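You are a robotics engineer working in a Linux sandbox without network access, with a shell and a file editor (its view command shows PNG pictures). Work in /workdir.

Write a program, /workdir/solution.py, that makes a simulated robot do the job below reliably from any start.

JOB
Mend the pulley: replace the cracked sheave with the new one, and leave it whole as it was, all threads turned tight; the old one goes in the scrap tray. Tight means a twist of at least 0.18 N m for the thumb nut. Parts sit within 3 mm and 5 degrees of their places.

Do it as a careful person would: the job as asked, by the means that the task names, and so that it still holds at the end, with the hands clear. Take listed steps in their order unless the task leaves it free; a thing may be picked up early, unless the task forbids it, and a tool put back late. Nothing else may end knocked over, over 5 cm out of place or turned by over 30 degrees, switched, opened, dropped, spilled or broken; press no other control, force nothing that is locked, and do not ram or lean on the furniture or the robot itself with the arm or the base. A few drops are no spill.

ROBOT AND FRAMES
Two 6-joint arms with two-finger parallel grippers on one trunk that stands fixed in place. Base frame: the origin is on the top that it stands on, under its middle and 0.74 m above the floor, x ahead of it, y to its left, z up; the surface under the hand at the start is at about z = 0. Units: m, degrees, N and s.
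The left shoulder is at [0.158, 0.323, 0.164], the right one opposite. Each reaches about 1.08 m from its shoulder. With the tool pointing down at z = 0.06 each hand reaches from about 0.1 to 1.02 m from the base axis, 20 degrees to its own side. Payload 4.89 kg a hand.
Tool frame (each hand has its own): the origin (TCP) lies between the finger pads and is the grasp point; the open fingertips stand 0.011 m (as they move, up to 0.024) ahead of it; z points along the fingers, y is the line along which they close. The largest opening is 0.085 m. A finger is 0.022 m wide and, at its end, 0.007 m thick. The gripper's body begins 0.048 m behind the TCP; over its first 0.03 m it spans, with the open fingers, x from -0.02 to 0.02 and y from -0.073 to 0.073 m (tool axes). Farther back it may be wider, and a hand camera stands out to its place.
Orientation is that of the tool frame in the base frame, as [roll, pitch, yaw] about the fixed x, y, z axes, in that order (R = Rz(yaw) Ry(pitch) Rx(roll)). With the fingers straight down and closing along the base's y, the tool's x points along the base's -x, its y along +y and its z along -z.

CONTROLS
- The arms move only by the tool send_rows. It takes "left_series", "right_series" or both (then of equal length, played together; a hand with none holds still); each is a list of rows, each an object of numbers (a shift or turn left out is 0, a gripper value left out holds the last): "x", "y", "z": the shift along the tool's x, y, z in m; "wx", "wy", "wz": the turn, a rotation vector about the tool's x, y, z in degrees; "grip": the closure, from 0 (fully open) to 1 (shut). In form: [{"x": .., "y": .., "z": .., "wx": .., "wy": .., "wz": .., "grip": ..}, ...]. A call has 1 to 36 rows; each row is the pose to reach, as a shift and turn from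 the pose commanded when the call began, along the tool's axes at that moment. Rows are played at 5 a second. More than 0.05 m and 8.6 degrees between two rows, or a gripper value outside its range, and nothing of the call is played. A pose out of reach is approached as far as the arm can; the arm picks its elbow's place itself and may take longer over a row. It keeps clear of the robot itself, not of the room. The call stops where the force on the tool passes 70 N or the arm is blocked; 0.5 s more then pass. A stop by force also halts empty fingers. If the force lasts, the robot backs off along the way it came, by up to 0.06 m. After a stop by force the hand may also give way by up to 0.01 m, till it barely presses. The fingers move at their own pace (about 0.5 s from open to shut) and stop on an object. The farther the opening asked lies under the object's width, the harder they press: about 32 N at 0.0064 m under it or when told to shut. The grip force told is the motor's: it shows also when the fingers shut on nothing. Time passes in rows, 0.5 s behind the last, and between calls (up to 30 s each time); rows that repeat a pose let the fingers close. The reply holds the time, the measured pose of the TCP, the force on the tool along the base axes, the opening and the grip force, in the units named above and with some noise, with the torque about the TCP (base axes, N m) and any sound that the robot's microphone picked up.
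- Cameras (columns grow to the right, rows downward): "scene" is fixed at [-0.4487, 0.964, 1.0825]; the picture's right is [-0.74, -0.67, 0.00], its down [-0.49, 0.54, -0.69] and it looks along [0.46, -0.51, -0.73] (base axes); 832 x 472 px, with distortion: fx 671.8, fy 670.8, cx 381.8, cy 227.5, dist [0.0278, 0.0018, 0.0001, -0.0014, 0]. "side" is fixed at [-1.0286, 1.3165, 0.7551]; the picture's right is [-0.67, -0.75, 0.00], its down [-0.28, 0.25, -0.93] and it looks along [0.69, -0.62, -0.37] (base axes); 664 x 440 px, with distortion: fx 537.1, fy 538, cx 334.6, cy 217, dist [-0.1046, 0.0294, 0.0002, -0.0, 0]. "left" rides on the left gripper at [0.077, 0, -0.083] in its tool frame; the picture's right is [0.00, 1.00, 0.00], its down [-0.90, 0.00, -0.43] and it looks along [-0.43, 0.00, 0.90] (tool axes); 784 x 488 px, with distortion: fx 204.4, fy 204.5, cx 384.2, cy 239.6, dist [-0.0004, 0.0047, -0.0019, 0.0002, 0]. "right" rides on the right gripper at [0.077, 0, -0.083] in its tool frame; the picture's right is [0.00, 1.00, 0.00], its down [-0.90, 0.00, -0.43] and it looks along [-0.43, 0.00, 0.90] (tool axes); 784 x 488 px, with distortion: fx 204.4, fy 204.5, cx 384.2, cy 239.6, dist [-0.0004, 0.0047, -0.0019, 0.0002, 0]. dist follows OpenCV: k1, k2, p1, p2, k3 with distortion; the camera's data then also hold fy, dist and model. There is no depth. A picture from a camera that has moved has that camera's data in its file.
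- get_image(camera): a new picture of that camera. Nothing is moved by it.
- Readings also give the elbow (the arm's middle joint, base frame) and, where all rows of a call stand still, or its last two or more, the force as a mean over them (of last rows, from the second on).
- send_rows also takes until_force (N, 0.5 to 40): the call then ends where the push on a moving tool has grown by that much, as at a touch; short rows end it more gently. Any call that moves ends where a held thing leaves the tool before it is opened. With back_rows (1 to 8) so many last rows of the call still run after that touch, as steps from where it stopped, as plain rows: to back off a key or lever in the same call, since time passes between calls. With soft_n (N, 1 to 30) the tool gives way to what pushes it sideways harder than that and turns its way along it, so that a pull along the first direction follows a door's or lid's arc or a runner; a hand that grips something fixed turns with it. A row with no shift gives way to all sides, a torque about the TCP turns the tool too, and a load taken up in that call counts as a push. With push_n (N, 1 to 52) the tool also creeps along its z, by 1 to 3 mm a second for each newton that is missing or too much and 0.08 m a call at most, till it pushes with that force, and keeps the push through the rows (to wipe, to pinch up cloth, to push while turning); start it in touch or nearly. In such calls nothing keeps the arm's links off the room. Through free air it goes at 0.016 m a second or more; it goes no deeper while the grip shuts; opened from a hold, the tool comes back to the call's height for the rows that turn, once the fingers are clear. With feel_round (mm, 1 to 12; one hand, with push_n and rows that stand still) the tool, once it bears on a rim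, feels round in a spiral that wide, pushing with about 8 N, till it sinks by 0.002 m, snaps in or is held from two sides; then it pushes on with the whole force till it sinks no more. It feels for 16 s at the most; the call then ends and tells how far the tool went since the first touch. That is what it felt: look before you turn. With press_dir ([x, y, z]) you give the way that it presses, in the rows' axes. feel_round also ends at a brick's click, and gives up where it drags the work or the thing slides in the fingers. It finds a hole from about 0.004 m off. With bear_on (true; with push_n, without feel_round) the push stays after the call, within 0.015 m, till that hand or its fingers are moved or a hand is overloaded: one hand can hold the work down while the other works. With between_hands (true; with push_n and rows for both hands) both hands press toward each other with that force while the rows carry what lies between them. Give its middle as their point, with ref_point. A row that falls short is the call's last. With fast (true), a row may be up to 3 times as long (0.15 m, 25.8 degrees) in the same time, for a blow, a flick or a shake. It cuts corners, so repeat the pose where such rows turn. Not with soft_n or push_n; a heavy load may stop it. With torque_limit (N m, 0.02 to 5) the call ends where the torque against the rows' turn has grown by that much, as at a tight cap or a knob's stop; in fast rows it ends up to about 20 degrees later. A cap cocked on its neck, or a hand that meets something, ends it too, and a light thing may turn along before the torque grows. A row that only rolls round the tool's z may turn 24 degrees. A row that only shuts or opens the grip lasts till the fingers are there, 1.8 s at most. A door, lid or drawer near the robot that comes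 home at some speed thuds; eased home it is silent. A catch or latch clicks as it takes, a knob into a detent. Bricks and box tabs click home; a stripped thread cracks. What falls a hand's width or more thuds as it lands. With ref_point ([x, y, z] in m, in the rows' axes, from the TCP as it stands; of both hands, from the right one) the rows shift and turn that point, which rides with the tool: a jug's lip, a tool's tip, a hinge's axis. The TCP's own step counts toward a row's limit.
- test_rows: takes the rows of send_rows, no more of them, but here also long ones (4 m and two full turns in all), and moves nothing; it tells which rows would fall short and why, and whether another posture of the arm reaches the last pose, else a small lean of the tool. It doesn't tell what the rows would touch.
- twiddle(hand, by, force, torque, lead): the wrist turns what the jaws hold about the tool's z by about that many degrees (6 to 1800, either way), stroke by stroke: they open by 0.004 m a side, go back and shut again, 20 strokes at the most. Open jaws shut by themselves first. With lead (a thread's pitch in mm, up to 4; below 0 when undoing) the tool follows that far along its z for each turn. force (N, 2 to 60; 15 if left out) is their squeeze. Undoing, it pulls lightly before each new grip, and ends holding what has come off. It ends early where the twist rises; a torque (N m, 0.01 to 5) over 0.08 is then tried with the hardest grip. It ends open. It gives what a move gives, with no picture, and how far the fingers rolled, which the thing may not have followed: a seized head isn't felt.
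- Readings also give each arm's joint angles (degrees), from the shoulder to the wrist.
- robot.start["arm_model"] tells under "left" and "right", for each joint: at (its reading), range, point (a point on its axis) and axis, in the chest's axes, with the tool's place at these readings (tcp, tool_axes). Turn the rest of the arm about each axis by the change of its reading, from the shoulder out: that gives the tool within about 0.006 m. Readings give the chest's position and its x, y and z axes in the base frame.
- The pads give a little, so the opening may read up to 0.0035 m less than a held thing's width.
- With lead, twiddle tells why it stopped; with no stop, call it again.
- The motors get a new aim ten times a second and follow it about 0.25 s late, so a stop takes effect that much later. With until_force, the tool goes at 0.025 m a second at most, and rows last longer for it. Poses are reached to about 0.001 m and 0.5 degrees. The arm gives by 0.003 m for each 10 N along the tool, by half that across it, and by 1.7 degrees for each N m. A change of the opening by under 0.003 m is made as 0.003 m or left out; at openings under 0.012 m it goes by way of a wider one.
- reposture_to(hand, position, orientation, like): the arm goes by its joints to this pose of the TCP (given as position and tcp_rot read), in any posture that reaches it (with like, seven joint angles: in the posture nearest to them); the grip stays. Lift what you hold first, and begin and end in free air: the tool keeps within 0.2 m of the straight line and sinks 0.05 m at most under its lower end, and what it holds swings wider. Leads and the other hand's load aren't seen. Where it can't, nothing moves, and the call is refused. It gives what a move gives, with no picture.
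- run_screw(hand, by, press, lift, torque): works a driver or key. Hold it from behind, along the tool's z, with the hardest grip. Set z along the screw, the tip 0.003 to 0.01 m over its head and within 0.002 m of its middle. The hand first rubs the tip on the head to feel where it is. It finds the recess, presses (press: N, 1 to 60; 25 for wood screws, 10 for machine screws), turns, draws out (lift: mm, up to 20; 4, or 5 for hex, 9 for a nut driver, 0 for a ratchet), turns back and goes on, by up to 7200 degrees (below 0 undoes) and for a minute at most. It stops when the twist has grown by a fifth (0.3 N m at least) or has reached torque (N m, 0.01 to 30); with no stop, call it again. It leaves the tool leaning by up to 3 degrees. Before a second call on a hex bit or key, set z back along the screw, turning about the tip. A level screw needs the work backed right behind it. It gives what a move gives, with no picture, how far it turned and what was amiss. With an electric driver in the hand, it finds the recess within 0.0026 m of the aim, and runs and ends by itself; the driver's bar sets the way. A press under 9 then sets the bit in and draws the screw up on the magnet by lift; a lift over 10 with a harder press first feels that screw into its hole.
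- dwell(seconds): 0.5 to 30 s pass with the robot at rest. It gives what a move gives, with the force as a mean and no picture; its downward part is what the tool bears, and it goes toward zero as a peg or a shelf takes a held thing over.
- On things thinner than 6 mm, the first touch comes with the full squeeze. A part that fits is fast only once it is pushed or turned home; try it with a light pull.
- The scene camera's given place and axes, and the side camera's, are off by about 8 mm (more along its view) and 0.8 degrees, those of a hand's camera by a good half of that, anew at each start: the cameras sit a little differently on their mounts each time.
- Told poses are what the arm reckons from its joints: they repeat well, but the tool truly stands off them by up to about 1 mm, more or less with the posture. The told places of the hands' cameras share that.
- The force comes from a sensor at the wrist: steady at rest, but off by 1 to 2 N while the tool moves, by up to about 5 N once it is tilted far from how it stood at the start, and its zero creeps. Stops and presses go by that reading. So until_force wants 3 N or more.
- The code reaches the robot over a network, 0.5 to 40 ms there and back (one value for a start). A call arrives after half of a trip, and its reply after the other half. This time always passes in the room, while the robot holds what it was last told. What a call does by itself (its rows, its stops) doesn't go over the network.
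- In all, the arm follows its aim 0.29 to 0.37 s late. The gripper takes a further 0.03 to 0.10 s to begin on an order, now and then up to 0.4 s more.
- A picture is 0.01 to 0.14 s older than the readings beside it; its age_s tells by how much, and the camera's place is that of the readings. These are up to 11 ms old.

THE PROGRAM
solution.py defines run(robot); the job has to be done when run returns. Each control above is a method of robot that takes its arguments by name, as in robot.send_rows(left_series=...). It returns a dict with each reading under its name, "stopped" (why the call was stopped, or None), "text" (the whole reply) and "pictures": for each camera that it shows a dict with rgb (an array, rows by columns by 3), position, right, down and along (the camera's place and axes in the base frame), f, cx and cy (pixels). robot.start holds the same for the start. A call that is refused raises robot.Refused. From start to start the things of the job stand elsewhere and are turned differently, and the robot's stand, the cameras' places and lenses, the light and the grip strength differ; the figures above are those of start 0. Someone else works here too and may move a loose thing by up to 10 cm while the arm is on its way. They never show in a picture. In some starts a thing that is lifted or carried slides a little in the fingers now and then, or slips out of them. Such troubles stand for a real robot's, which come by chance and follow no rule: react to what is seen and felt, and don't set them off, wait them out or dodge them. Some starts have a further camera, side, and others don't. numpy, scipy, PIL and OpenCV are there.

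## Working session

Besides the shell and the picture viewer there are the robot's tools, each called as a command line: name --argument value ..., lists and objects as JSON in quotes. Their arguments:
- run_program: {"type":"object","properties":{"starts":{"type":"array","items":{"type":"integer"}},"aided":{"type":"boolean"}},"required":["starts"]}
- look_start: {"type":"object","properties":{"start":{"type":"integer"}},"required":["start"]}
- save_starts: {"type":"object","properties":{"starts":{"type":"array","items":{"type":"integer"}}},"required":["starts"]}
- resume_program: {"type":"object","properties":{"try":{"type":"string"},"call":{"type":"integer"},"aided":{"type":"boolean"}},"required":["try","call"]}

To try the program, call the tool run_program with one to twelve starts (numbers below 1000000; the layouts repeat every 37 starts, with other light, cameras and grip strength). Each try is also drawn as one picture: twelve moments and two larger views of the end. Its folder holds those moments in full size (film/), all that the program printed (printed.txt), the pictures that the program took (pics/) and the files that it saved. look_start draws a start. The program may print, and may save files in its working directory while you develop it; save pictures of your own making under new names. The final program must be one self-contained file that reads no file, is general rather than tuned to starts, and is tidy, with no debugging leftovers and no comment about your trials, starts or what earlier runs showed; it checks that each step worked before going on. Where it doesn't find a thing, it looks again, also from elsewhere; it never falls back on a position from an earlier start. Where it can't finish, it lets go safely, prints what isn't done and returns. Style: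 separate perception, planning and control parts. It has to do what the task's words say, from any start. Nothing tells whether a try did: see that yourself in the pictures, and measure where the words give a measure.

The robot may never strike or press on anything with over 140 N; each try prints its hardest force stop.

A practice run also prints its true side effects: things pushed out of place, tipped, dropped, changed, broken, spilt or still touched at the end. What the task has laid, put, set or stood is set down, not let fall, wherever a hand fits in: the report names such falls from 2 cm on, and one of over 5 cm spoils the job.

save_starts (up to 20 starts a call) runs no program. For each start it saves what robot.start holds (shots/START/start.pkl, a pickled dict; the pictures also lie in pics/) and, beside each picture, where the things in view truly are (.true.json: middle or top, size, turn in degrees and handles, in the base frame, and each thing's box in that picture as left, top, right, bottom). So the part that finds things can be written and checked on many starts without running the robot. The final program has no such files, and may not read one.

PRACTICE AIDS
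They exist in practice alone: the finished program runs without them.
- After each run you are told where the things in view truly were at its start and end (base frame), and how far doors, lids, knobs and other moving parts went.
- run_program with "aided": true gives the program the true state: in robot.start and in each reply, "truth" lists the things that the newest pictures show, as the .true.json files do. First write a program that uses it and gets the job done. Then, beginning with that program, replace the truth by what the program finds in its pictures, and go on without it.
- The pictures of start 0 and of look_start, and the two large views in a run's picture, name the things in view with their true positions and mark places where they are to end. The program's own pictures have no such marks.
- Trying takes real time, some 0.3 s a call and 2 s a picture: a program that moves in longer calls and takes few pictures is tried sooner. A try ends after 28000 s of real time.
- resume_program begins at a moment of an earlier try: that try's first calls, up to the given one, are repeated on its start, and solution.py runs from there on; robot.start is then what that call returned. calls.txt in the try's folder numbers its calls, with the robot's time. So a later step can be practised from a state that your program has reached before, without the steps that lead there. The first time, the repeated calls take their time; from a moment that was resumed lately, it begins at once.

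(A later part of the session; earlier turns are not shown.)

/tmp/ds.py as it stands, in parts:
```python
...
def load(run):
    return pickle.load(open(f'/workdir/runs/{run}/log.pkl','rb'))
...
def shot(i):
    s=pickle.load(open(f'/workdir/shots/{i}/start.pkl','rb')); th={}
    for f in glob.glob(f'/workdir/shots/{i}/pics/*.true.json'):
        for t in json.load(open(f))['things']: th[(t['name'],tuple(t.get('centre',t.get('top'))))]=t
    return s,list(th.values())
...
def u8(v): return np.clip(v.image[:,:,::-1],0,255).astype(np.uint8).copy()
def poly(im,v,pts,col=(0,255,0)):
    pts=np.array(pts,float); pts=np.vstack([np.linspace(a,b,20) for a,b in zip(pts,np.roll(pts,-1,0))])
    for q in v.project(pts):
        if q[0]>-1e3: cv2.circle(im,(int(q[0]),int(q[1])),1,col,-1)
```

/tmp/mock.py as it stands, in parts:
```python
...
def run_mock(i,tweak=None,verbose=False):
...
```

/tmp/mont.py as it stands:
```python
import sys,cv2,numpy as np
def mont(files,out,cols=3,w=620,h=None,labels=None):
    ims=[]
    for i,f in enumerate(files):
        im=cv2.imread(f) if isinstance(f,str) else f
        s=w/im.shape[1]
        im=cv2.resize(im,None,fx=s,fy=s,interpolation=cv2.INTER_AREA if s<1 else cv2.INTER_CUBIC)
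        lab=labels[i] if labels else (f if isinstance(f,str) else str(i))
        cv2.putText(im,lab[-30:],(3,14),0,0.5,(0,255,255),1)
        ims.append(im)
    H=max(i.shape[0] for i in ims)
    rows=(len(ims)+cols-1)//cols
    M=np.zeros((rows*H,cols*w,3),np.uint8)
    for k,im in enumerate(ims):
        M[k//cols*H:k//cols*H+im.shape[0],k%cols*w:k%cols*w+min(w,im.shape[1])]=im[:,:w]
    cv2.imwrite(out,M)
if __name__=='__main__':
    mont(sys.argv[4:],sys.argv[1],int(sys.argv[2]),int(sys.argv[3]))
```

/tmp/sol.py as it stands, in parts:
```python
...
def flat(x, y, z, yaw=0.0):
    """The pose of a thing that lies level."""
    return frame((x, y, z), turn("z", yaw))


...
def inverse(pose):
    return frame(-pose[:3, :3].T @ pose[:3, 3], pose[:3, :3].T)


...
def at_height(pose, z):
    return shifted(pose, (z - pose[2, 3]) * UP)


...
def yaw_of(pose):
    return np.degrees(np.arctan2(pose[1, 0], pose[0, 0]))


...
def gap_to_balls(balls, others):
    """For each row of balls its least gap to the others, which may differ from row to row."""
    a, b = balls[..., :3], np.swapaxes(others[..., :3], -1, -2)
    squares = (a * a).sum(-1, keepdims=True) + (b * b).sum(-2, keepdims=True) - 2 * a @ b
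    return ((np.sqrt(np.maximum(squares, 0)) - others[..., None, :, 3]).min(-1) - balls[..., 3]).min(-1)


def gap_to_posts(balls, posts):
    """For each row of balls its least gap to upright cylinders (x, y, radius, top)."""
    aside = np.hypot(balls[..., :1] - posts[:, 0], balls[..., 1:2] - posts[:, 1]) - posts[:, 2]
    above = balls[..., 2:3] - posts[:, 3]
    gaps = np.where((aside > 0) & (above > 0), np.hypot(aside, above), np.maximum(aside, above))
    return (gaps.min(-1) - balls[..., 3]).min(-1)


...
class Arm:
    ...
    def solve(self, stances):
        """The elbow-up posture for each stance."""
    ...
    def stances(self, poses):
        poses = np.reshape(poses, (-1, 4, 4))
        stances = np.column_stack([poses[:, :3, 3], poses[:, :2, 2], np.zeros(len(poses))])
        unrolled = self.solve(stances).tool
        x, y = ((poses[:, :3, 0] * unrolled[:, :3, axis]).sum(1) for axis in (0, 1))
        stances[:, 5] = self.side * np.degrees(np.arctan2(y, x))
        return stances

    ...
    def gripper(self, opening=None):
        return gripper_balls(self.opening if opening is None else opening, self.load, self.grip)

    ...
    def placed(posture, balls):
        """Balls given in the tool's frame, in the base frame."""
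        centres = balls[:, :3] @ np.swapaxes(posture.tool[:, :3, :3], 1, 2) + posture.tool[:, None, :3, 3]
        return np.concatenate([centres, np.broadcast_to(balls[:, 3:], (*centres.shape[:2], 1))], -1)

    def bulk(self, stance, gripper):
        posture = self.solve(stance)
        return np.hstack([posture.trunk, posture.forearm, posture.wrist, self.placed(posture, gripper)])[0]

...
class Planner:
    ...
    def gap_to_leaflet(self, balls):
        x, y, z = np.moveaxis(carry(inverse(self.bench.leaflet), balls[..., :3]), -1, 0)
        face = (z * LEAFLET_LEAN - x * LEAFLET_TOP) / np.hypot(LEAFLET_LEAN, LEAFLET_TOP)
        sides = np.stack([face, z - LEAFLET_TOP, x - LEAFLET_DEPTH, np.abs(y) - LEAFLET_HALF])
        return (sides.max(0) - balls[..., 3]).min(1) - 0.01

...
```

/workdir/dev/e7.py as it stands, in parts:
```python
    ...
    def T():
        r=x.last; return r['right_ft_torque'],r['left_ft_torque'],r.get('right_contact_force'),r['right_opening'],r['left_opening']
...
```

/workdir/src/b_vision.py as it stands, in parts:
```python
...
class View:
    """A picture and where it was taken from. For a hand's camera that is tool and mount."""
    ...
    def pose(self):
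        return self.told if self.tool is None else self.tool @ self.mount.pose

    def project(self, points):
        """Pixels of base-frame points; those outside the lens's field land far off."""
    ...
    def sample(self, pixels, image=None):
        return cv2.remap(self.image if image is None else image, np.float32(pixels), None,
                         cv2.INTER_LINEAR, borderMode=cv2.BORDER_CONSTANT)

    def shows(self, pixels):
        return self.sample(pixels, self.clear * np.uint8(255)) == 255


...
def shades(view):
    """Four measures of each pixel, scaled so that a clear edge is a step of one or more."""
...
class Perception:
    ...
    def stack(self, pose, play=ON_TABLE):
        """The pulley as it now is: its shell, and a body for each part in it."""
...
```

```bash
cd /tmp; (timeout 560 python3 mock.py $(seq 0 2 36) > m0.txt 2>&1 &  timeout 560 python3 mock.py $(seq 1 2 35) > m1.txt 2>&1; wait); sort -n m0.txt m1.txt | cut -c1-260
```

```text
0 FAIL find the things: the left hand finds no free way calls 23 rows 127 pics 13 cpu 127 |  ['Mishap: the left hand finds no free way.', 'Mishap: the left hand finds no free way.']
1 FAIL put the cracked sheave in the scrap tray: the scrap tray is out of reach calls 134 rows 926 pics 16 cpu 2 | SLIDE [ 0.015 -0.   ] 0 True, r:fir 7, r:sec 9, r:out 17, r:upp 20, r:mid 28 
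2 ok calls 317 rows 1964 pics 32 cpu 5 | r:fir 7, r:sec 7, r:out 14, r:upp 11, r:mid 25 
3 FAIL find the things: the left hand finds no free way calls 2 rows 5 pics 0 cpu 0 |  ['Mishap: the left hand finds no free way.', 'Mishap: the left hand finds no free way.']
4 ok calls 340 rows 2117 pics 37 cpu 6 | l:new(25) 9, r:fir 7, r:sec 8, r:out 14, r:upp 15, r:mid 16 
5 FAIL find the things: the left hand finds no free way calls 2 rows 5 pics 0 cpu 0 |  ['Mishap: the left hand finds no free way.', 'Mishap: the left hand finds no free way.']
6 ok calls 338 rows 2149 pics 37 cpu 9 | l:new(15) 8, r:fir 7, r:sec 9, r:out 18, r:upp 12, r:mid 21 
7 FAIL find the things: the left hand finds no free way calls 2 rows 5 pics 0 cpu 0 |  ['Mishap: the left hand finds no free way.', 'Mishap: the left hand finds no free way.']
8 FAIL find the things: the left hand finds no free way calls 1 rows 1 pics 0 cpu 0 |  ['Mishap: the left hand finds no free way.', 'Mishap: the left hand finds no free way.']
9 FAIL find the things: the left hand finds no free way calls 1 rows 1 pics 0 cpu 0 |  ['Mishap: the left hand finds no free way.', 'Mishap: the left hand finds no free way.']
10 ok calls 318 rows 1961 pics 32 cpu 5 | r:fir 7, r:sec 7, r:out 14, r:upp 10, r:mid 20 
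11 ok calls 328 rows 2056 pics 33 cpu 4 | r:new(15) 9, r:fir 9, r:sec 9, r:out 18, r:upp 13, r:mid 21 
12 ok calls 317 rows 1942 pics 32 cpu 7 | r:fir 7, r:sec 7, r:out 13, r:upp 16, r:mid 17 
13 ok calls 341 rows 2185 pics 37 cpu 10 | l:new(25) 10, r:fir 8, r:sec 8, r:out 17, r:upp 13, r:mid 21 
14 ok calls 316 rows 1986 pics 32 cpu 6 | r:fir 7, r:sec 7, r:out 15, r:upp 16, r:mid 19 
15 ok calls 338 rows 1993 pics 36 cpu 10 | SLIDE [-0.   -0.03] -0 True, r:fir 7, r:sec 7, r:out 12, r:upp 11, r:mid 14, SLIDE [0.   0.03] -0 True 
16 ok calls 329 rows 2046 pics 33 cpu 5 | r:new(25) 9, r:fir 7, r:sec 10, r:out 16, r:upp 12, r:mid 23 
17 FAIL find the things: the left hand finds no free way calls 2 rows 6 pics 0 cpu 0 |  ['Mishap: the left hand finds no free way.', 'Mishap: the left hand finds no free way.']
18 ok calls 316 rows 1971 pics 32 cpu 6 | r:fir 7, r:sec 7, r:out 14, r:upp 11, r:mid 25 
19 ok calls 321 rows 1954 pics 32 cpu 6 | r:fir 7, r:sec 7, r:out 13, r:upp 11, r:mid 18 
20 ok calls 330 rows 2038 pics 33 cpu 5 | r:new(15) 9, r:fir 7, r:sec 10, r:out 15, r:upp 13, r:mid 19 
21 FAIL put the cracked sheave in the scrap tray: the scrap tray is out of reach calls 132 rows 922 pics 15 cpu 2 | r:new(25) 9, r:fir 8, r:sec 9, r:out 15, r:upp 16, r:mid 21 
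22 FAIL put the cracked sheave in the scrap tray: the scrap tray is out of reach calls 148 rows 1013 pics 17 cpu 3 | r:new(25) 9, SLIDE [0.03  0.075] -0 True, r:fir 8, r:sec 11, r:out 32, r:upp 15, r:mid 36 
23 ok calls 319 rows 1953 pics 31 cpu 5 | r:fir 7, r:sec 7, r:out 14, r:upp 19, r:mid 17 
24 ok calls 327 rows 2031 pics 33 cpu 5 | r:new(25) 9, r:fir 7, r:sec 9, r:out 16, r:upp 17, r:mid 20 
25 ok calls 333 rows 2131 pics 37 cpu 7 | l:new(15) 9, r:fir 9, r:sec 10, r:out 19, r:upp 15, r:mid 26 
26 ok calls 322 rows 1949 pics 32 cpu 6 | r:fir 7, r:sec 7, r:out 15, r:upp 16, r:mid 22 
27 FAIL put the cracked sheave in the scrap tray: the scrap tray is out of reach calls 133 rows 930 pics 15 cpu 2 | r:new(35) 8, r:fir 7, r:sec 10, r:out 16, r:upp 16, r:mid 20 
28 FAIL put the cracked sheave in the scrap tray: the scrap tray is out of reach calls 133 rows 922 pics 15 cpu 2 | r:new(15) 8, r:fir 7, r:sec 9, r:out 14, r:upp 16, r:mid 15 
29 ok calls 333 rows 2173 pics 37 cpu 7 | l:new(15) 8, r:fir 7, r:sec 10, r:out 16, r:upp 18, r:mid 24 
30 FAIL find the things: the left hand finds no free way calls 15 rows 107 pics 6 cpu 108 |  ['Mishap: the left hand finds no free way.', 'Mishap: the left hand finds no free way.']
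31 ok calls 322 rows 1946 pics 32 cpu 5 | r:fir 7, r:sec 7, r:out 13, r:upp 11, r:mid 16 
32 ok calls 340 rows 2138 pics 36 cpu 6 | l:new(25) 9, r:fir 7, r:sec 10, r:out 17, r:upp 16, r:mid 18 
33 FAIL find the things: the left hand finds no free way calls 2 rows 4 pics 0 cpu 0 |  ['Mishap: the left hand finds no free way.', 'Mishap: the left hand finds no free way.']
34 FAIL find the things: the left hand finds no free way calls 1 rows 2 pics 0 cpu 0 |  ['Mishap: the left hand finds no free way.', 'Mishap: the left hand finds no free way.']
35 ok calls 319 rows 1969 pics 32 cpu 5 | r:fir 7, r:sec 7, r:out 14, r:upp 10, r:mid 22 
36 FAIL put the cracked sheave in the scrap tray: the scrap tray is out of reach calls 141 rows 1044 pics 19 cpu 4 | l:new(25) 9, r:fir 8, r:sec 10, r:out 19, r:upp 14, r:mid 27 
```

```bash
cd /tmp; cat > dbg.py <<'E'
from mock import *
def parts(pl,arm,stances,gripper,without=()):
    posture = arm.solve(stances); hand = arm.placed(posture, gripper)
    whole = np.hstack([posture.trunk[:, 4:], posture.forearm, posture.wrist, hand]); beside = arm.other.bulk(arm.other.stance, arm.other.gripper())
    return dict(j=posture.joints.round(0),fixed=gap_to_balls(whole,pl.fixed_balls),other=gap_to_balls(whole,beside),wt=gap_to_balls(posture.wrist[:,4:],posture.trunk),ht=gap_to_balls(hand,posture.trunk),hf=gap_to_balls(hand,posture.forearm),
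      posts=gap_to_posts(np.hstack([posture.wrist, hand]), np.vstack([pl.fixed_posts, pl.bench.posts(without)])),leaf=pl.gap_to_leaflet(whole),flank=(whole[...,1]-whole[...,3]).min(1)-pl.flank)
if __name__=='__main__':
  for i in (21,22,27):
    j=run_mock(i); a=j.right.arm
    poses=[at_height(j.bench.tray,.004)@flat(0,0,0,y+180-yaw_of(a.grip))@inverse(a.grip) for y in (90,270,0,180)]
    for k,v in parts(j.planner,a,a.stances(poses),a.gripper(.06),['tray']).items(): print(k,v.tolist() if k=='j' else v)
E
python3 dbg.py; python3 - <<'E'
import sys; sys.path.insert(0,'/tmp')
from ds import *
ims=[]
for i in (7,34,8,3):
    s,_=shot(i); print(i,list(s['pictures']))
    k='side' if 'side' in s['pictures'] else 'left'
    v=View(s['pictures'][k]); im=u8(v); q=v.project(np.array([s['pictures']['scene']['position']]))[0]; print(q)
    cv2.circle(im,(int(q[0]),int(q[1])),12,(0,0,255),2); ims.append(cv2.resize(im,(664,440)))
cv2.imwrite('/tmp/v/a.png',np.vstack([np.hstack(ims[:2]),np.hstack(ims[2:])]))
E
```

```text
21 FAIL put the cracked sheave in the scrap tray: the scrap tray is out of reach calls 132 rows 922 pics 15 cpu 2 | r:new(25) 9, r:fir 8, r:sec 9, r:out 15, r:upp 16, r:mid 21 
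j [[33.0, -19.0, 159.0, 139.0, 90.0, -147.0], [33.0, -19.0, 159.0, 139.0, 90.0, 33.0], [33.0, -19.0, 159.0, 139.0, 90.0, -57.0], [33.0, -19.0, 159.0, 139.0, 90.0, 123.0]]
fixed [0.176 0.16  0.177 0.151]
other [0.486 0.486 0.491 0.449]
wt [0.026 0.026 0.026 0.026]
ht [0.099 0.068 0.09  0.107]
hf [0.138 0.138 0.103 0.12 ]
posts [0.088 0.088 0.111 0.082]
leaf [0.066 0.084 0.074 0.074]
flank [0.028 0.028 0.028 0.028]
22 FAIL put the cracked sheave in the scrap tray: the scrap tray is out of reach calls 148 rows 1013 pics 17 cpu 3 | r:new(25) 9, SLIDE [0.03  0.075] -0 True, r:fir 8, r:sec 11, r:out 32, r:upp 15, r:mid 36 
j [[42.0, -25.0, 161.0, 136.0, 90.0, -138.0], [42.0, -25.0, 161.0, 136.0, 90.0, 42.0], [42.0, -25.0, 161.0, 136.0, 90.0, -48.0], [42.0, -25.0, 161.0, 136.0, 90.0, 132.0]]
fixed [0.141 0.141 0.144 0.112]
other [0.478 0.478 0.484 0.441]
wt [0.013 0.013 0.013 0.013]
ht [0.082 0.058 0.061 0.086]
hf [0.138 0.138 0.104 0.12 ]
posts [0.081 0.081 0.061 0.061]
leaf [0.11  0.124 0.114 0.114]
flank [-0.012 -0.012 -0.012 -0.012]
27 FAIL put the cracked sheave in the scrap tray: the scrap tray is out of reach calls 133 rows 930 pics 15 cpu 2 | r:new(35) 8, r:fir 7, r:sec 10, r:out 16, r:upp 16, r:mid 20 
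j [[15.0, -24.0, 160.0, 137.0, 90.0, -165.0], [15.0, -24.0, 160.0, 137.0, 90.0, 15.0], [15.0, -24.0, 160.0, 137.0, 90.0, -75.0], [15.0, -24.0, 160.0, 137.0, 90.0, 105.0]]
fixed [0.186 0.186 0.186 0.186]
other [0.545 0.545 0.551 0.509]
wt [0.014 0.014 0.014 0.014]
ht [0.078 0.041 0.086 0.086]
hf [0.138 0.133 0.109 0.122]
posts [0.059 0.059 0.082 0.081]
leaf [0.131 0.145 0.135 0.135]
flank [0.061 0.061 0.061 0.061]
7 ['scene', 'right', 'left', 'side']
[374.175 200.377]
34 ['scene', 'right', 'left', 'side']
[552.663 139.44 ]
8 ['scene', 'right', 'left', 'side']
[447.995  13.563]
3 ['scene', 'right', 'left', 'side']
[-10000. -10000.]
```

View /tmp/v/a.png

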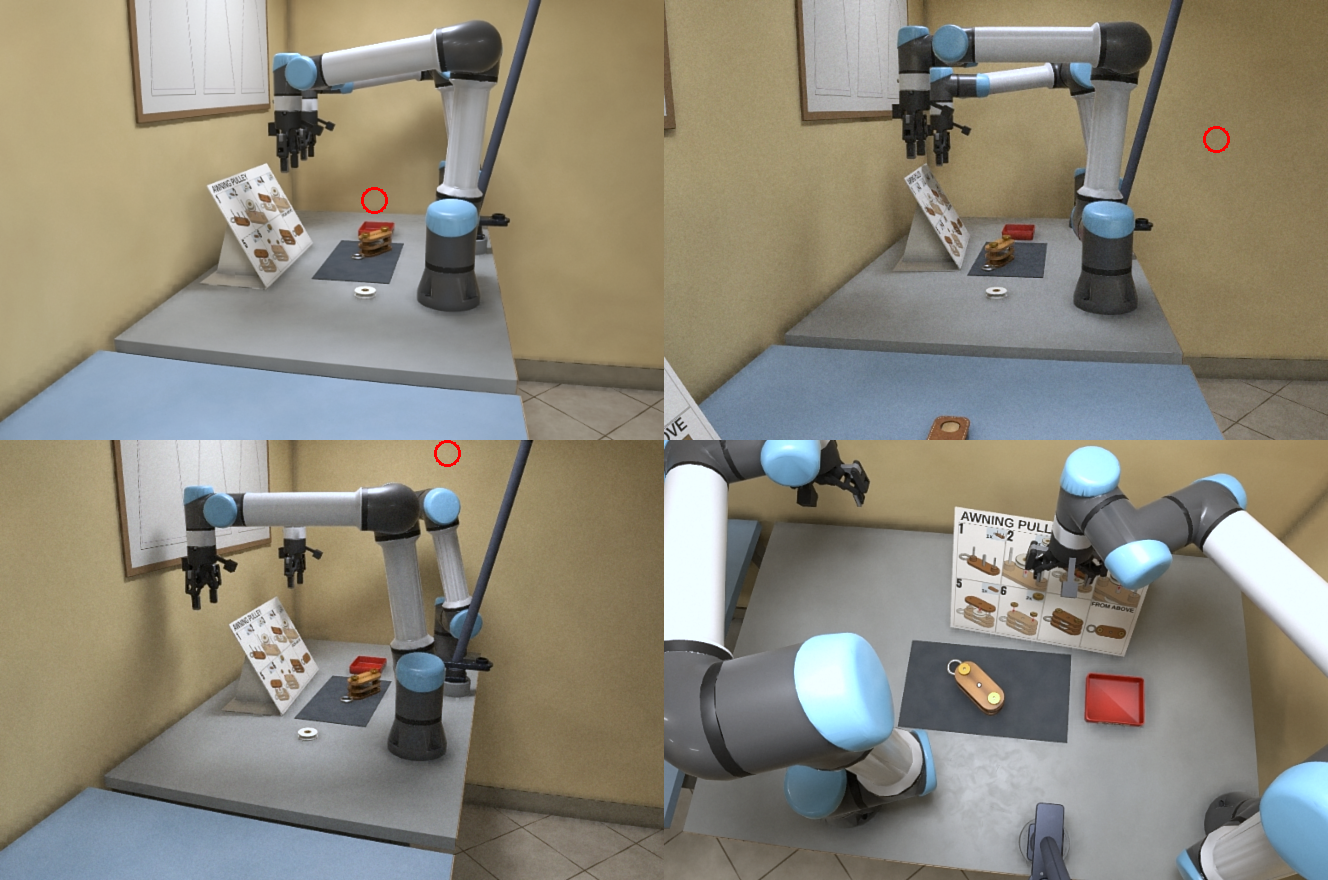

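```bash
cd /tmp; python3 - <<'E'
import sys; sys.path.insert(0,'/tmp')
from ds import *
def hit(p,u,v,z):
    h,w=np.asarray(p['rgb']).shape[:2]; u*=w/664; v*=h/440
    K=np.array([[p['f'],0,p['cx']],[0,p.get('fy',p['f']),p['cy']],[0,0,1]])
    x,y=cv2.undistortPoints(np.array([[[u,v]]],float),K,np.array(p.get('dist',[0]*5),float))[0,0]
    d=x*np.array(p['right'])+y*np.array(p['down'])+np.array(p['along']); o=np.array(p['position'])
    return o+d*(z-o[2])/d[2]
for i,u,v,tu,tv in((7,600,384,400,213),(34,616,380,370,218),(8,600,389,390,202)):
    p=shot(i)[0]['pictures']['side']; print(i,hit(p,u,v,-0.74),hit(p,tu,tv,0))
p=shot(3)[0]['pictures']['side']; print([hit(p,*q,0) for q in((577,120),(597,350),(108,80),(20,392))])
E
```

```text
7 [-0.63  -0.597 -0.74 ] [ 0.271 -0.526  0.   ]
34 [-0.863 -0.666 -0.74 ] [ 0.27  -0.598 -0.   ]
8 [-0.629 -0.471 -0.74 ] [ 0.315 -0.495  0.   ]
[array([ 0.731, -0.479,  0.   ]), array([ 0.141, -0.47 ,  0.   ]), array([0.744, 0.792, 0.   ]), array([-0.065,  0.781,  0.   ])]
```

```bash
cd /tmp; python3 - <<'E'
import sys; sys.path.insert(0,'/tmp')
from ds import *
ims=[]
for i,k in ((0,'scene'),(22,'side'),(1,'side'),(21,'side'),(7,'side'),(8,'side'),(30,'scene'),(36,'side'),(3,'side')):
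    s,_=shot(i)
    if k not in s['pictures']: continue
    v=View(s['pictures'][k]); im=u8(v)
    for y,c in((-0.5,(255,0,0)),(-0.6,(0,255,0)),(-0.7,(0,0,255))):
        poly(im,v,[(-1,y,-.74),(-0.1,y,-.74)],c)
    poly(im,v,[(0,-.48,0),(.7,-.48,0)],(0,255,255))
    cv2.putText(im,str(i),(5,25),0,.8,(0,0,255),2)
    ims.append(cv2.resize(im,(600,380)))
ims=(ims+[ims[0]*0]*9)[:9]
cv2.imwrite('/tmp/v/a.png',np.vstack([np.hstack(ims[i:i+3]) for i in(0,3,6)]))
E
```

```text
(no output)
```

View /tmp/v/a.png

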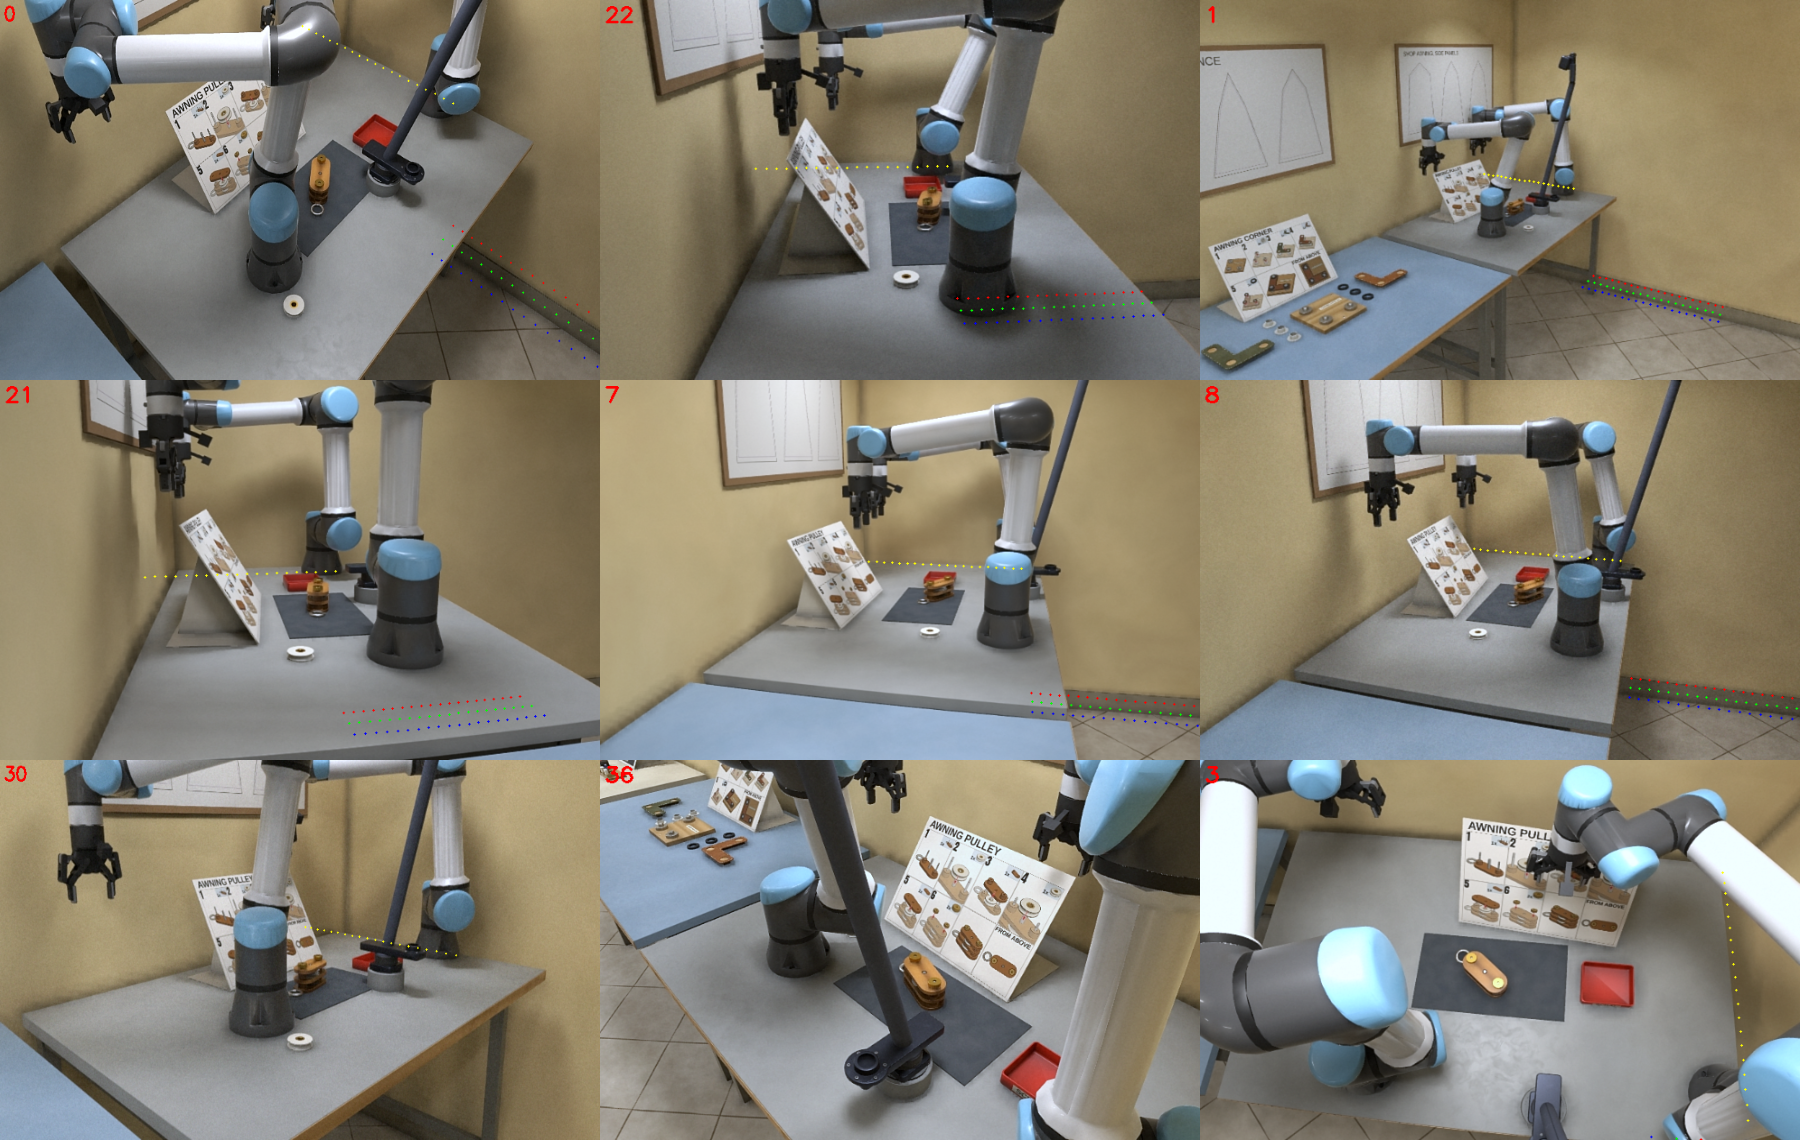

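```bash
cd /tmp; cat > edge.py <<'E'
from ds import *
LAY=pickle.load(open('/tmp/lay.pkl','rb'))
for i in range(37):
    s,_=shot(i); out=[]
    for k,p in s['pictures'].items():
        v=View(p); sh=shades(v)['warm']
        ys=np.arange(-0.8,-0.4,0.005); xs=np.linspace(0.2,0.5,25)
        g=np.stack(np.meshgrid(xs,ys,[0.],indexing='ij'),-1)[:,:,0]
        a,b=v.project(g-(0,0.015,0)),v.project(g+(0,0.015,0))
        sc=(np.clip(v.sample(a,sh)-v.sample(b,sh),-1,1)*(v.shows(a)&v.shows(b))).mean(0)
        sc=np.convolve(sc,np.ones(5)/5,'same')
        # front edge
        xs2=np.arange(0.4,1.0,0.005); ys2=np.linspace(0.45,0.65,25)
        g=np.stack(np.meshgrid(xs2,ys2,[0.],indexing='ij'),-1)[:,:,0]
        a,b=v.project(g+(0.015,0,0)),v.project(g-(0.015,0,0))
        sf=np.convolve((np.clip(v.sample(a,sh)-v.sample(b,sh),-1,1)*(v.shows(a)&v.shows(b))).mean(1),np.ones(5)/5,'same')
        out.append(f"{k[:2]}:"+(f"{ys[sc.argmax()]:.2f}" if sc.max()>0.45 else '  -  ')+'/'+(f"{xs2[sf.argmax()]:.2f}" if sf.max()>0.45 else ' -  '))
    print(i,' '.join(out),'tray',LAY[i]['tray'] and LAY[i]['tray'][:2],'leaf',LAY[i]['leaflet'][0])
E
python3 edge.py
```

```text
0 sc:-0.49/0.53 ri:-0.47/0.70 le:  -  /0.54 si:  -  /0.53 tray (0.117, -0.14) leaf 0.396
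1 sc:  -  /0.74 ri:-0.51/0.53 le:  -  /0.53 si:  -  /0.51 tray None leaf 0.386
2 sc:-0.49/ -   ri:-0.47/0.79 le:  -  /0.68 si:-0.46/0.68 tray (0.267, -0.14) leaf 0.534
3 sc:-0.50/ -   ri:  -  /0.72 le:  -  /0.74 si:-0.46/0.74 tray (0.317, -0.14) leaf 0.541
4 sc:  -  /0.71 ri:-0.47/0.62 le:  -  /0.74 si:-0.47/ -   tray (0.317, -0.14) leaf 0.577
5 sc:-0.48/ -   ri:  -  /0.62 le:  -  /0.74 si:  -  /0.74 tray (0.317, -0.14) leaf 0.552
6 sc:  -  /0.66 ri:-0.47/0.63 le:  -  /0.64 si:  -  /0.64 tray (0.217, -0.14) leaf 0.452
7 sc:-0.46/ -   ri:-0.46/ -   le:  -  / -   si:  -  /0.73 tray (0.317, -0.14) leaf 0.604
8 sc:  -  / -   ri:-0.48/0.90 le:  -  /0.74 si:  -  /0.73 tray (0.317, -0.14) leaf 0.568
9 sc:-0.47/ -   ri:-0.46/0.87 le:  -  /0.73 si:  -  /0.74 tray (0.317, -0.14) leaf 0.573
10 sc:  -  /0.73 ri:-0.47/0.85 le:  -  /0.73 si:  -  /0.76 tray (0.317, -0.14) leaf 0.57
11 sc:  -  / -   ri:-0.46/0.86 le:  -  / -   si:  -  / -   tray (0.317, -0.14) leaf 0.552
12 sc:-0.53/ -   ri:-0.52/0.64 le:  -  /0.64 si:-0.46/0.63 tray (0.217, -0.19) leaf 0.45
13 sc:-0.46/0.60 ri:-0.47/ -   le:  -  /0.58 si:  -  /0.59 tray (0.167, -0.14) leaf 0.452
14 sc:  -  / -   ri:-0.52/0.98 le:  -  /0.69 si:-0.52/0.68 tray (0.267, -0.19) leaf 0.501
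15 sc:-0.48/ -   ri:-0.47/ -   le:  -  /0.58 si:  -  / -   tray (0.167, -0.14) leaf 0.437
16 sc:  -  / -   ri:-0.47/ -   le:  -  /0.74 si:  -  /0.74 tray (0.317, -0.14) leaf 0.558
17 sc:  -  /0.69 ri:  -  /0.68 le:  -  /0.69 si:  -  / -   tray (0.267, -0.19) leaf 0.546
18 sc:-0.51/ -   ri:-0.53/0.83 le:  -  /0.64 si:  -  /0.64 tray (0.217, -0.19) leaf 0.485
19 sc:-0.47/ -   ri:-0.52/0.88 le:  -  / -   si:-0.52/ -   tray (0.267, -0.19) leaf 0.561
20 sc:-0.46/0.74 ri:-0.47/ -   le:  -  /0.86 si:-0.46/0.87 tray (0.317, -0.14) leaf 0.609
21 sc:-0.53/0.61 ri:-0.52/ -   le:  -  /0.59 si:  -  /0.59 tray (0.167, -0.19) leaf 0.418
22 sc:-0.52/0.54 ri:-0.52/0.81 le:  -  /0.55 si:  -  /0.53 tray (0.117, -0.19) leaf 0.378
23 sc:  -  / -   ri:-0.46/ -   le:  -  /0.68 si:-0.45/0.68 tray (0.267, -0.14) leaf 0.542
24 sc:-0.49/0.90 ri:-0.47/0.71 le:  -  /0.73 si:-0.47/ -   tray (0.267, -0.14) leaf 0.51
25 sc:  -  /0.70 ri:  -  / -   le:  -  /0.69 si:-0.50/ -   tray (0.267, -0.14) leaf 0.537
26 sc:-0.50/ -   ri:-0.52/0.69 le:  -  /0.68 si:  -  /0.70 tray (0.267, -0.19) leaf 0.525
27 sc:  -  /0.62 ri:-0.56/0.71 le:  -  /0.63 si:-0.58/ -   tray (0.217, -0.24) leaf 0.494
28 sc:  -  / -   ri:-0.57/ -   le:  -  /0.63 si:-0.56/0.63 tray (0.217, -0.24) leaf 0.466
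29 sc:  -  /0.64 ri:-0.47/0.66 le:  -  /0.63 si:-0.47/0.63 tray (0.217, -0.14) leaf 0.486
30 sc:  -  /0.53 ri:-0.47/0.69 le:  -  /0.53 si:  -  / -   tray (0.117, -0.14) leaf 0.384
31 sc:  -  /0.73 ri:  -  /0.92 le:  -  /0.74 si:-0.47/ -   tray (0.317, -0.14) leaf 0.586
32 sc:  -  / -   ri:-0.46/0.64 le:  -  /0.74 si:  -  / -   tray (0.317, -0.14) leaf 0.56
33 sc:  -  /0.71 ri:-0.47/0.63 le:  -  /0.73 si:  -  /0.76 tray (0.317, -0.14) leaf 0.56
34 sc:  -  / -   ri:  -  /0.97 le:  -  /0.73 si:  -  /0.72 tray (0.317, -0.24) leaf 0.566
35 sc:  -  /0.72 ri:-0.48/0.94 le:  -  /0.75 si:-0.47/ -   tray (0.317, -0.14) leaf 0.578
36 sc:  -  /0.60 ri:  -  /0.63 le:  -  /0.58 si:  -  / -   tray (0.167, -0.19) leaf 0.4
```

```bash
cd /tmp; cat > wall.py <<'E'
from ds import *
LAY=pickle.load(open('/tmp/lay.pkl','rb'))
rows=[]
for i in range(37):
    s,_=shot(i); T=LAY[i]['tray'] or (0.117,-0.19)
    for k in('scene','side'):
        if k not in s['pictures']: continue
        v=View(s['pictures'][k]); sh=shades(v)['warm']; eye=v.pose[:3,3]
        ys=np.arange(-1.3,-0.4,0.005); xs=np.linspace(-0.9,T[0]-0.55,25)
        g=np.stack(np.meshgrid(xs,ys,[-0.66],indexing='ij'),-1)[:,:,0]
        a,b=v.project(g+(0,0,0.012)),v.project(g-(0,0,0.012)); ok=v.shows(a)&v.shows(b)
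        sc=(np.clip(v.sample(a,sh)-v.sample(b,sh),-1,1)*ok).mean(0); sc=np.convolve(sc,np.ones(5)/5,'same')
        if sc.max()>0.25:
            y=ys[sc.argmax()]; slope=(eye[1]-y)/(eye[2]+0.66); rows.append((y-T[1],slope)); print(i,k,'%.3f rel %.3f slope %.2f sc %.2f'%(y,y-T[1],slope,sc.max()))
r=np.array(rows); print(np.median(r,0))
# room corner from hand cameras
for i in (0,4,8,22,27):
    s,_=shot(i); T=LAY[i]['tray']; ims=[]
    for k in('right','left','scene','side'):
        v=View(s['pictures'][k]); im=u8(v)
        for gap,c in((0.0,(255,0,0)),(0.05,(0,255,0)),(0.1,(0,0,255))):
            poly(im,v,[(T[0]+0.42+gap,T[1]-.33-gap,0.0),(T[0]+0.42+gap,T[1]-.33-gap,0.6)],c)
        ims.append(cv2.resize(im,(784,488)))
    cv2.imwrite(f'/tmp/v/c{i}.png',np.vstack([np.hstack(ims[:2]),np.hstack(ims[2:])]))
E
python3 wall.py
```

```text
7 side -0.625 rel -0.485 slope 1.97 sc 0.29
8 side -0.570 rel -0.430 slope 1.74 sc 0.28
16 side -0.595 rel -0.455 slope 1.54 sc 0.27
17 scene -0.600 rel -0.410 slope 1.14 sc 0.28
29 scene -0.620 rel -0.480 slope 1.12 sc 0.27
33 side -0.600 rel -0.460 slope 2.08 sc 0.33
[-0.458  1.637]
```

View /tmp/v/c8.png

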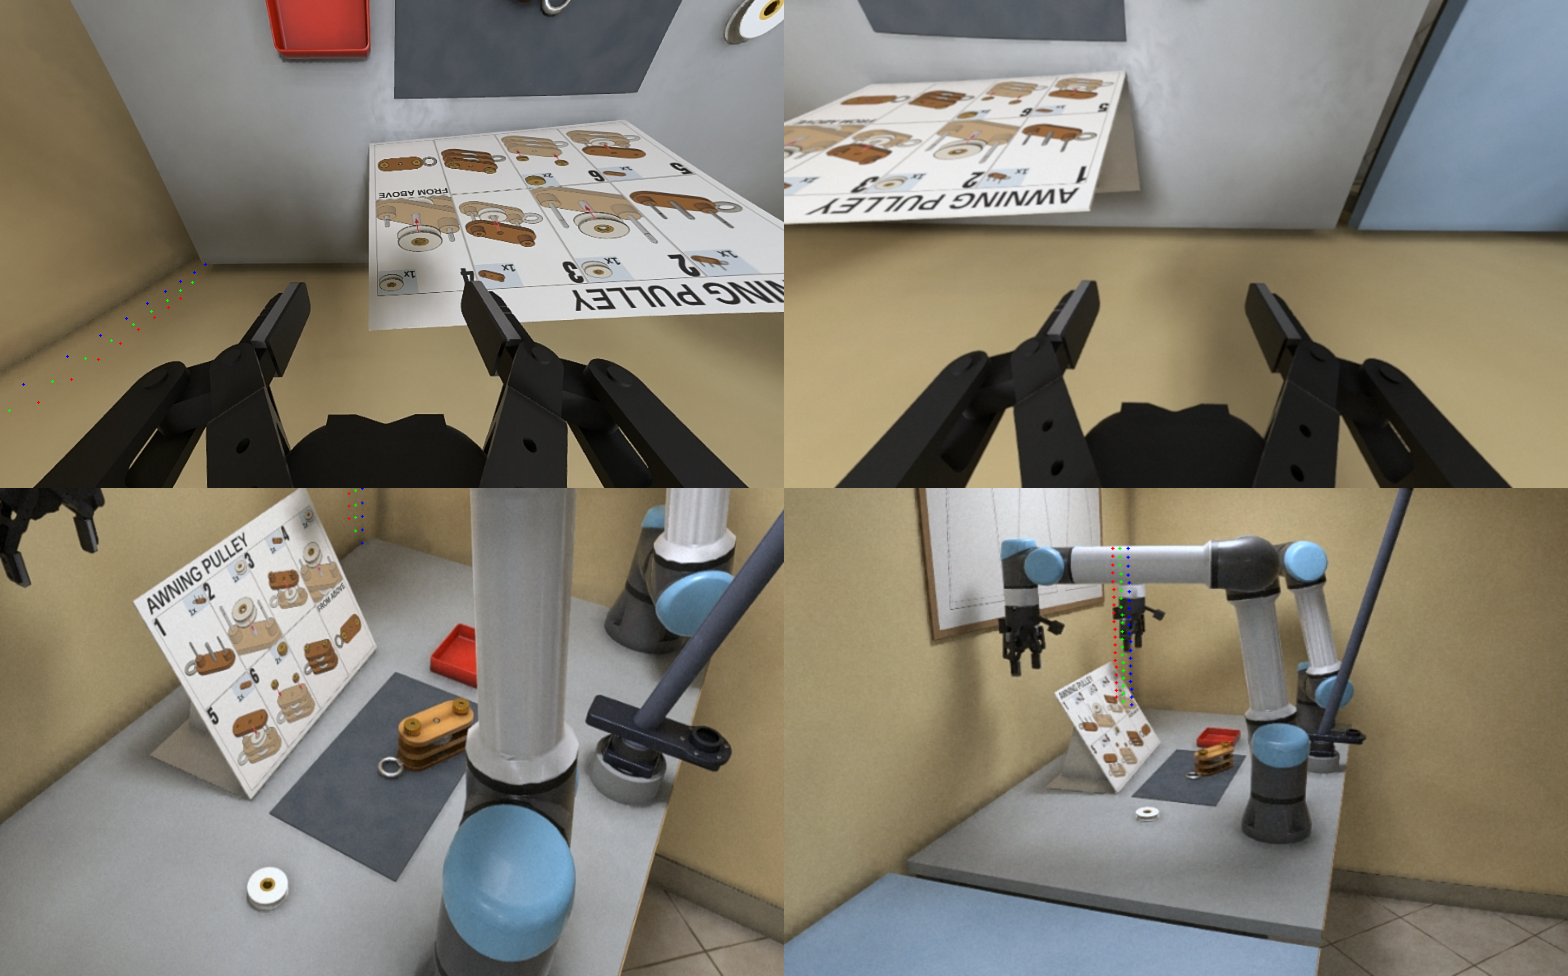

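```bash
cd /tmp; cat > wall.py <<'E'
from ds import *
LAY=pickle.load(open('/tmp/lay.pkl','rb'))
gx=np.arange(-0.05,0.15,0.005); gy=np.arange(-0.05,0.25,0.005); tot=0
for i in range(37):
    s,_=shot(i); T=LAY[i]['tray'] or (0.117,-0.19)
    for k,p in s['pictures'].items():
        v=View(p); g=np.log(v.image.sum(2)+10); dark=np.clip(cv2.GaussianBlur(g,(0,0),12)-cv2.GaussianBlur(g,(0,0),2),-.08,.08)
        wall=cv2.erode((shades(v)['warm']>0.6).astype(np.uint8),np.ones((25,25),np.uint8)); dark=dark*wall
        for z in np.arange(0.08,0.6,0.04):
            G=np.stack(np.meshgrid(T[0]+.42+gx,T[1]-.33-gy,[z],indexing='ij'),-1)[:,:,0]
            tot=tot+v.sample(v.project(G),dark)
i,j=np.unravel_index(tot.argmax(),tot.shape); print(gx[i],gy[j],tot[i,j-10:j+11:2],tot[max(i-6,0):i+7:2,j])
E
python3 wall.py
```

```text
0.014999999999999972 0.08499999999999992 [-7.594 -5.224  0.095  7.594 13.65  17.215 15.071 10.372  5.489  0.906 -2.252] [-3.208  3.107 11.288 17.215  9.936 -1.73  -6.941]
```

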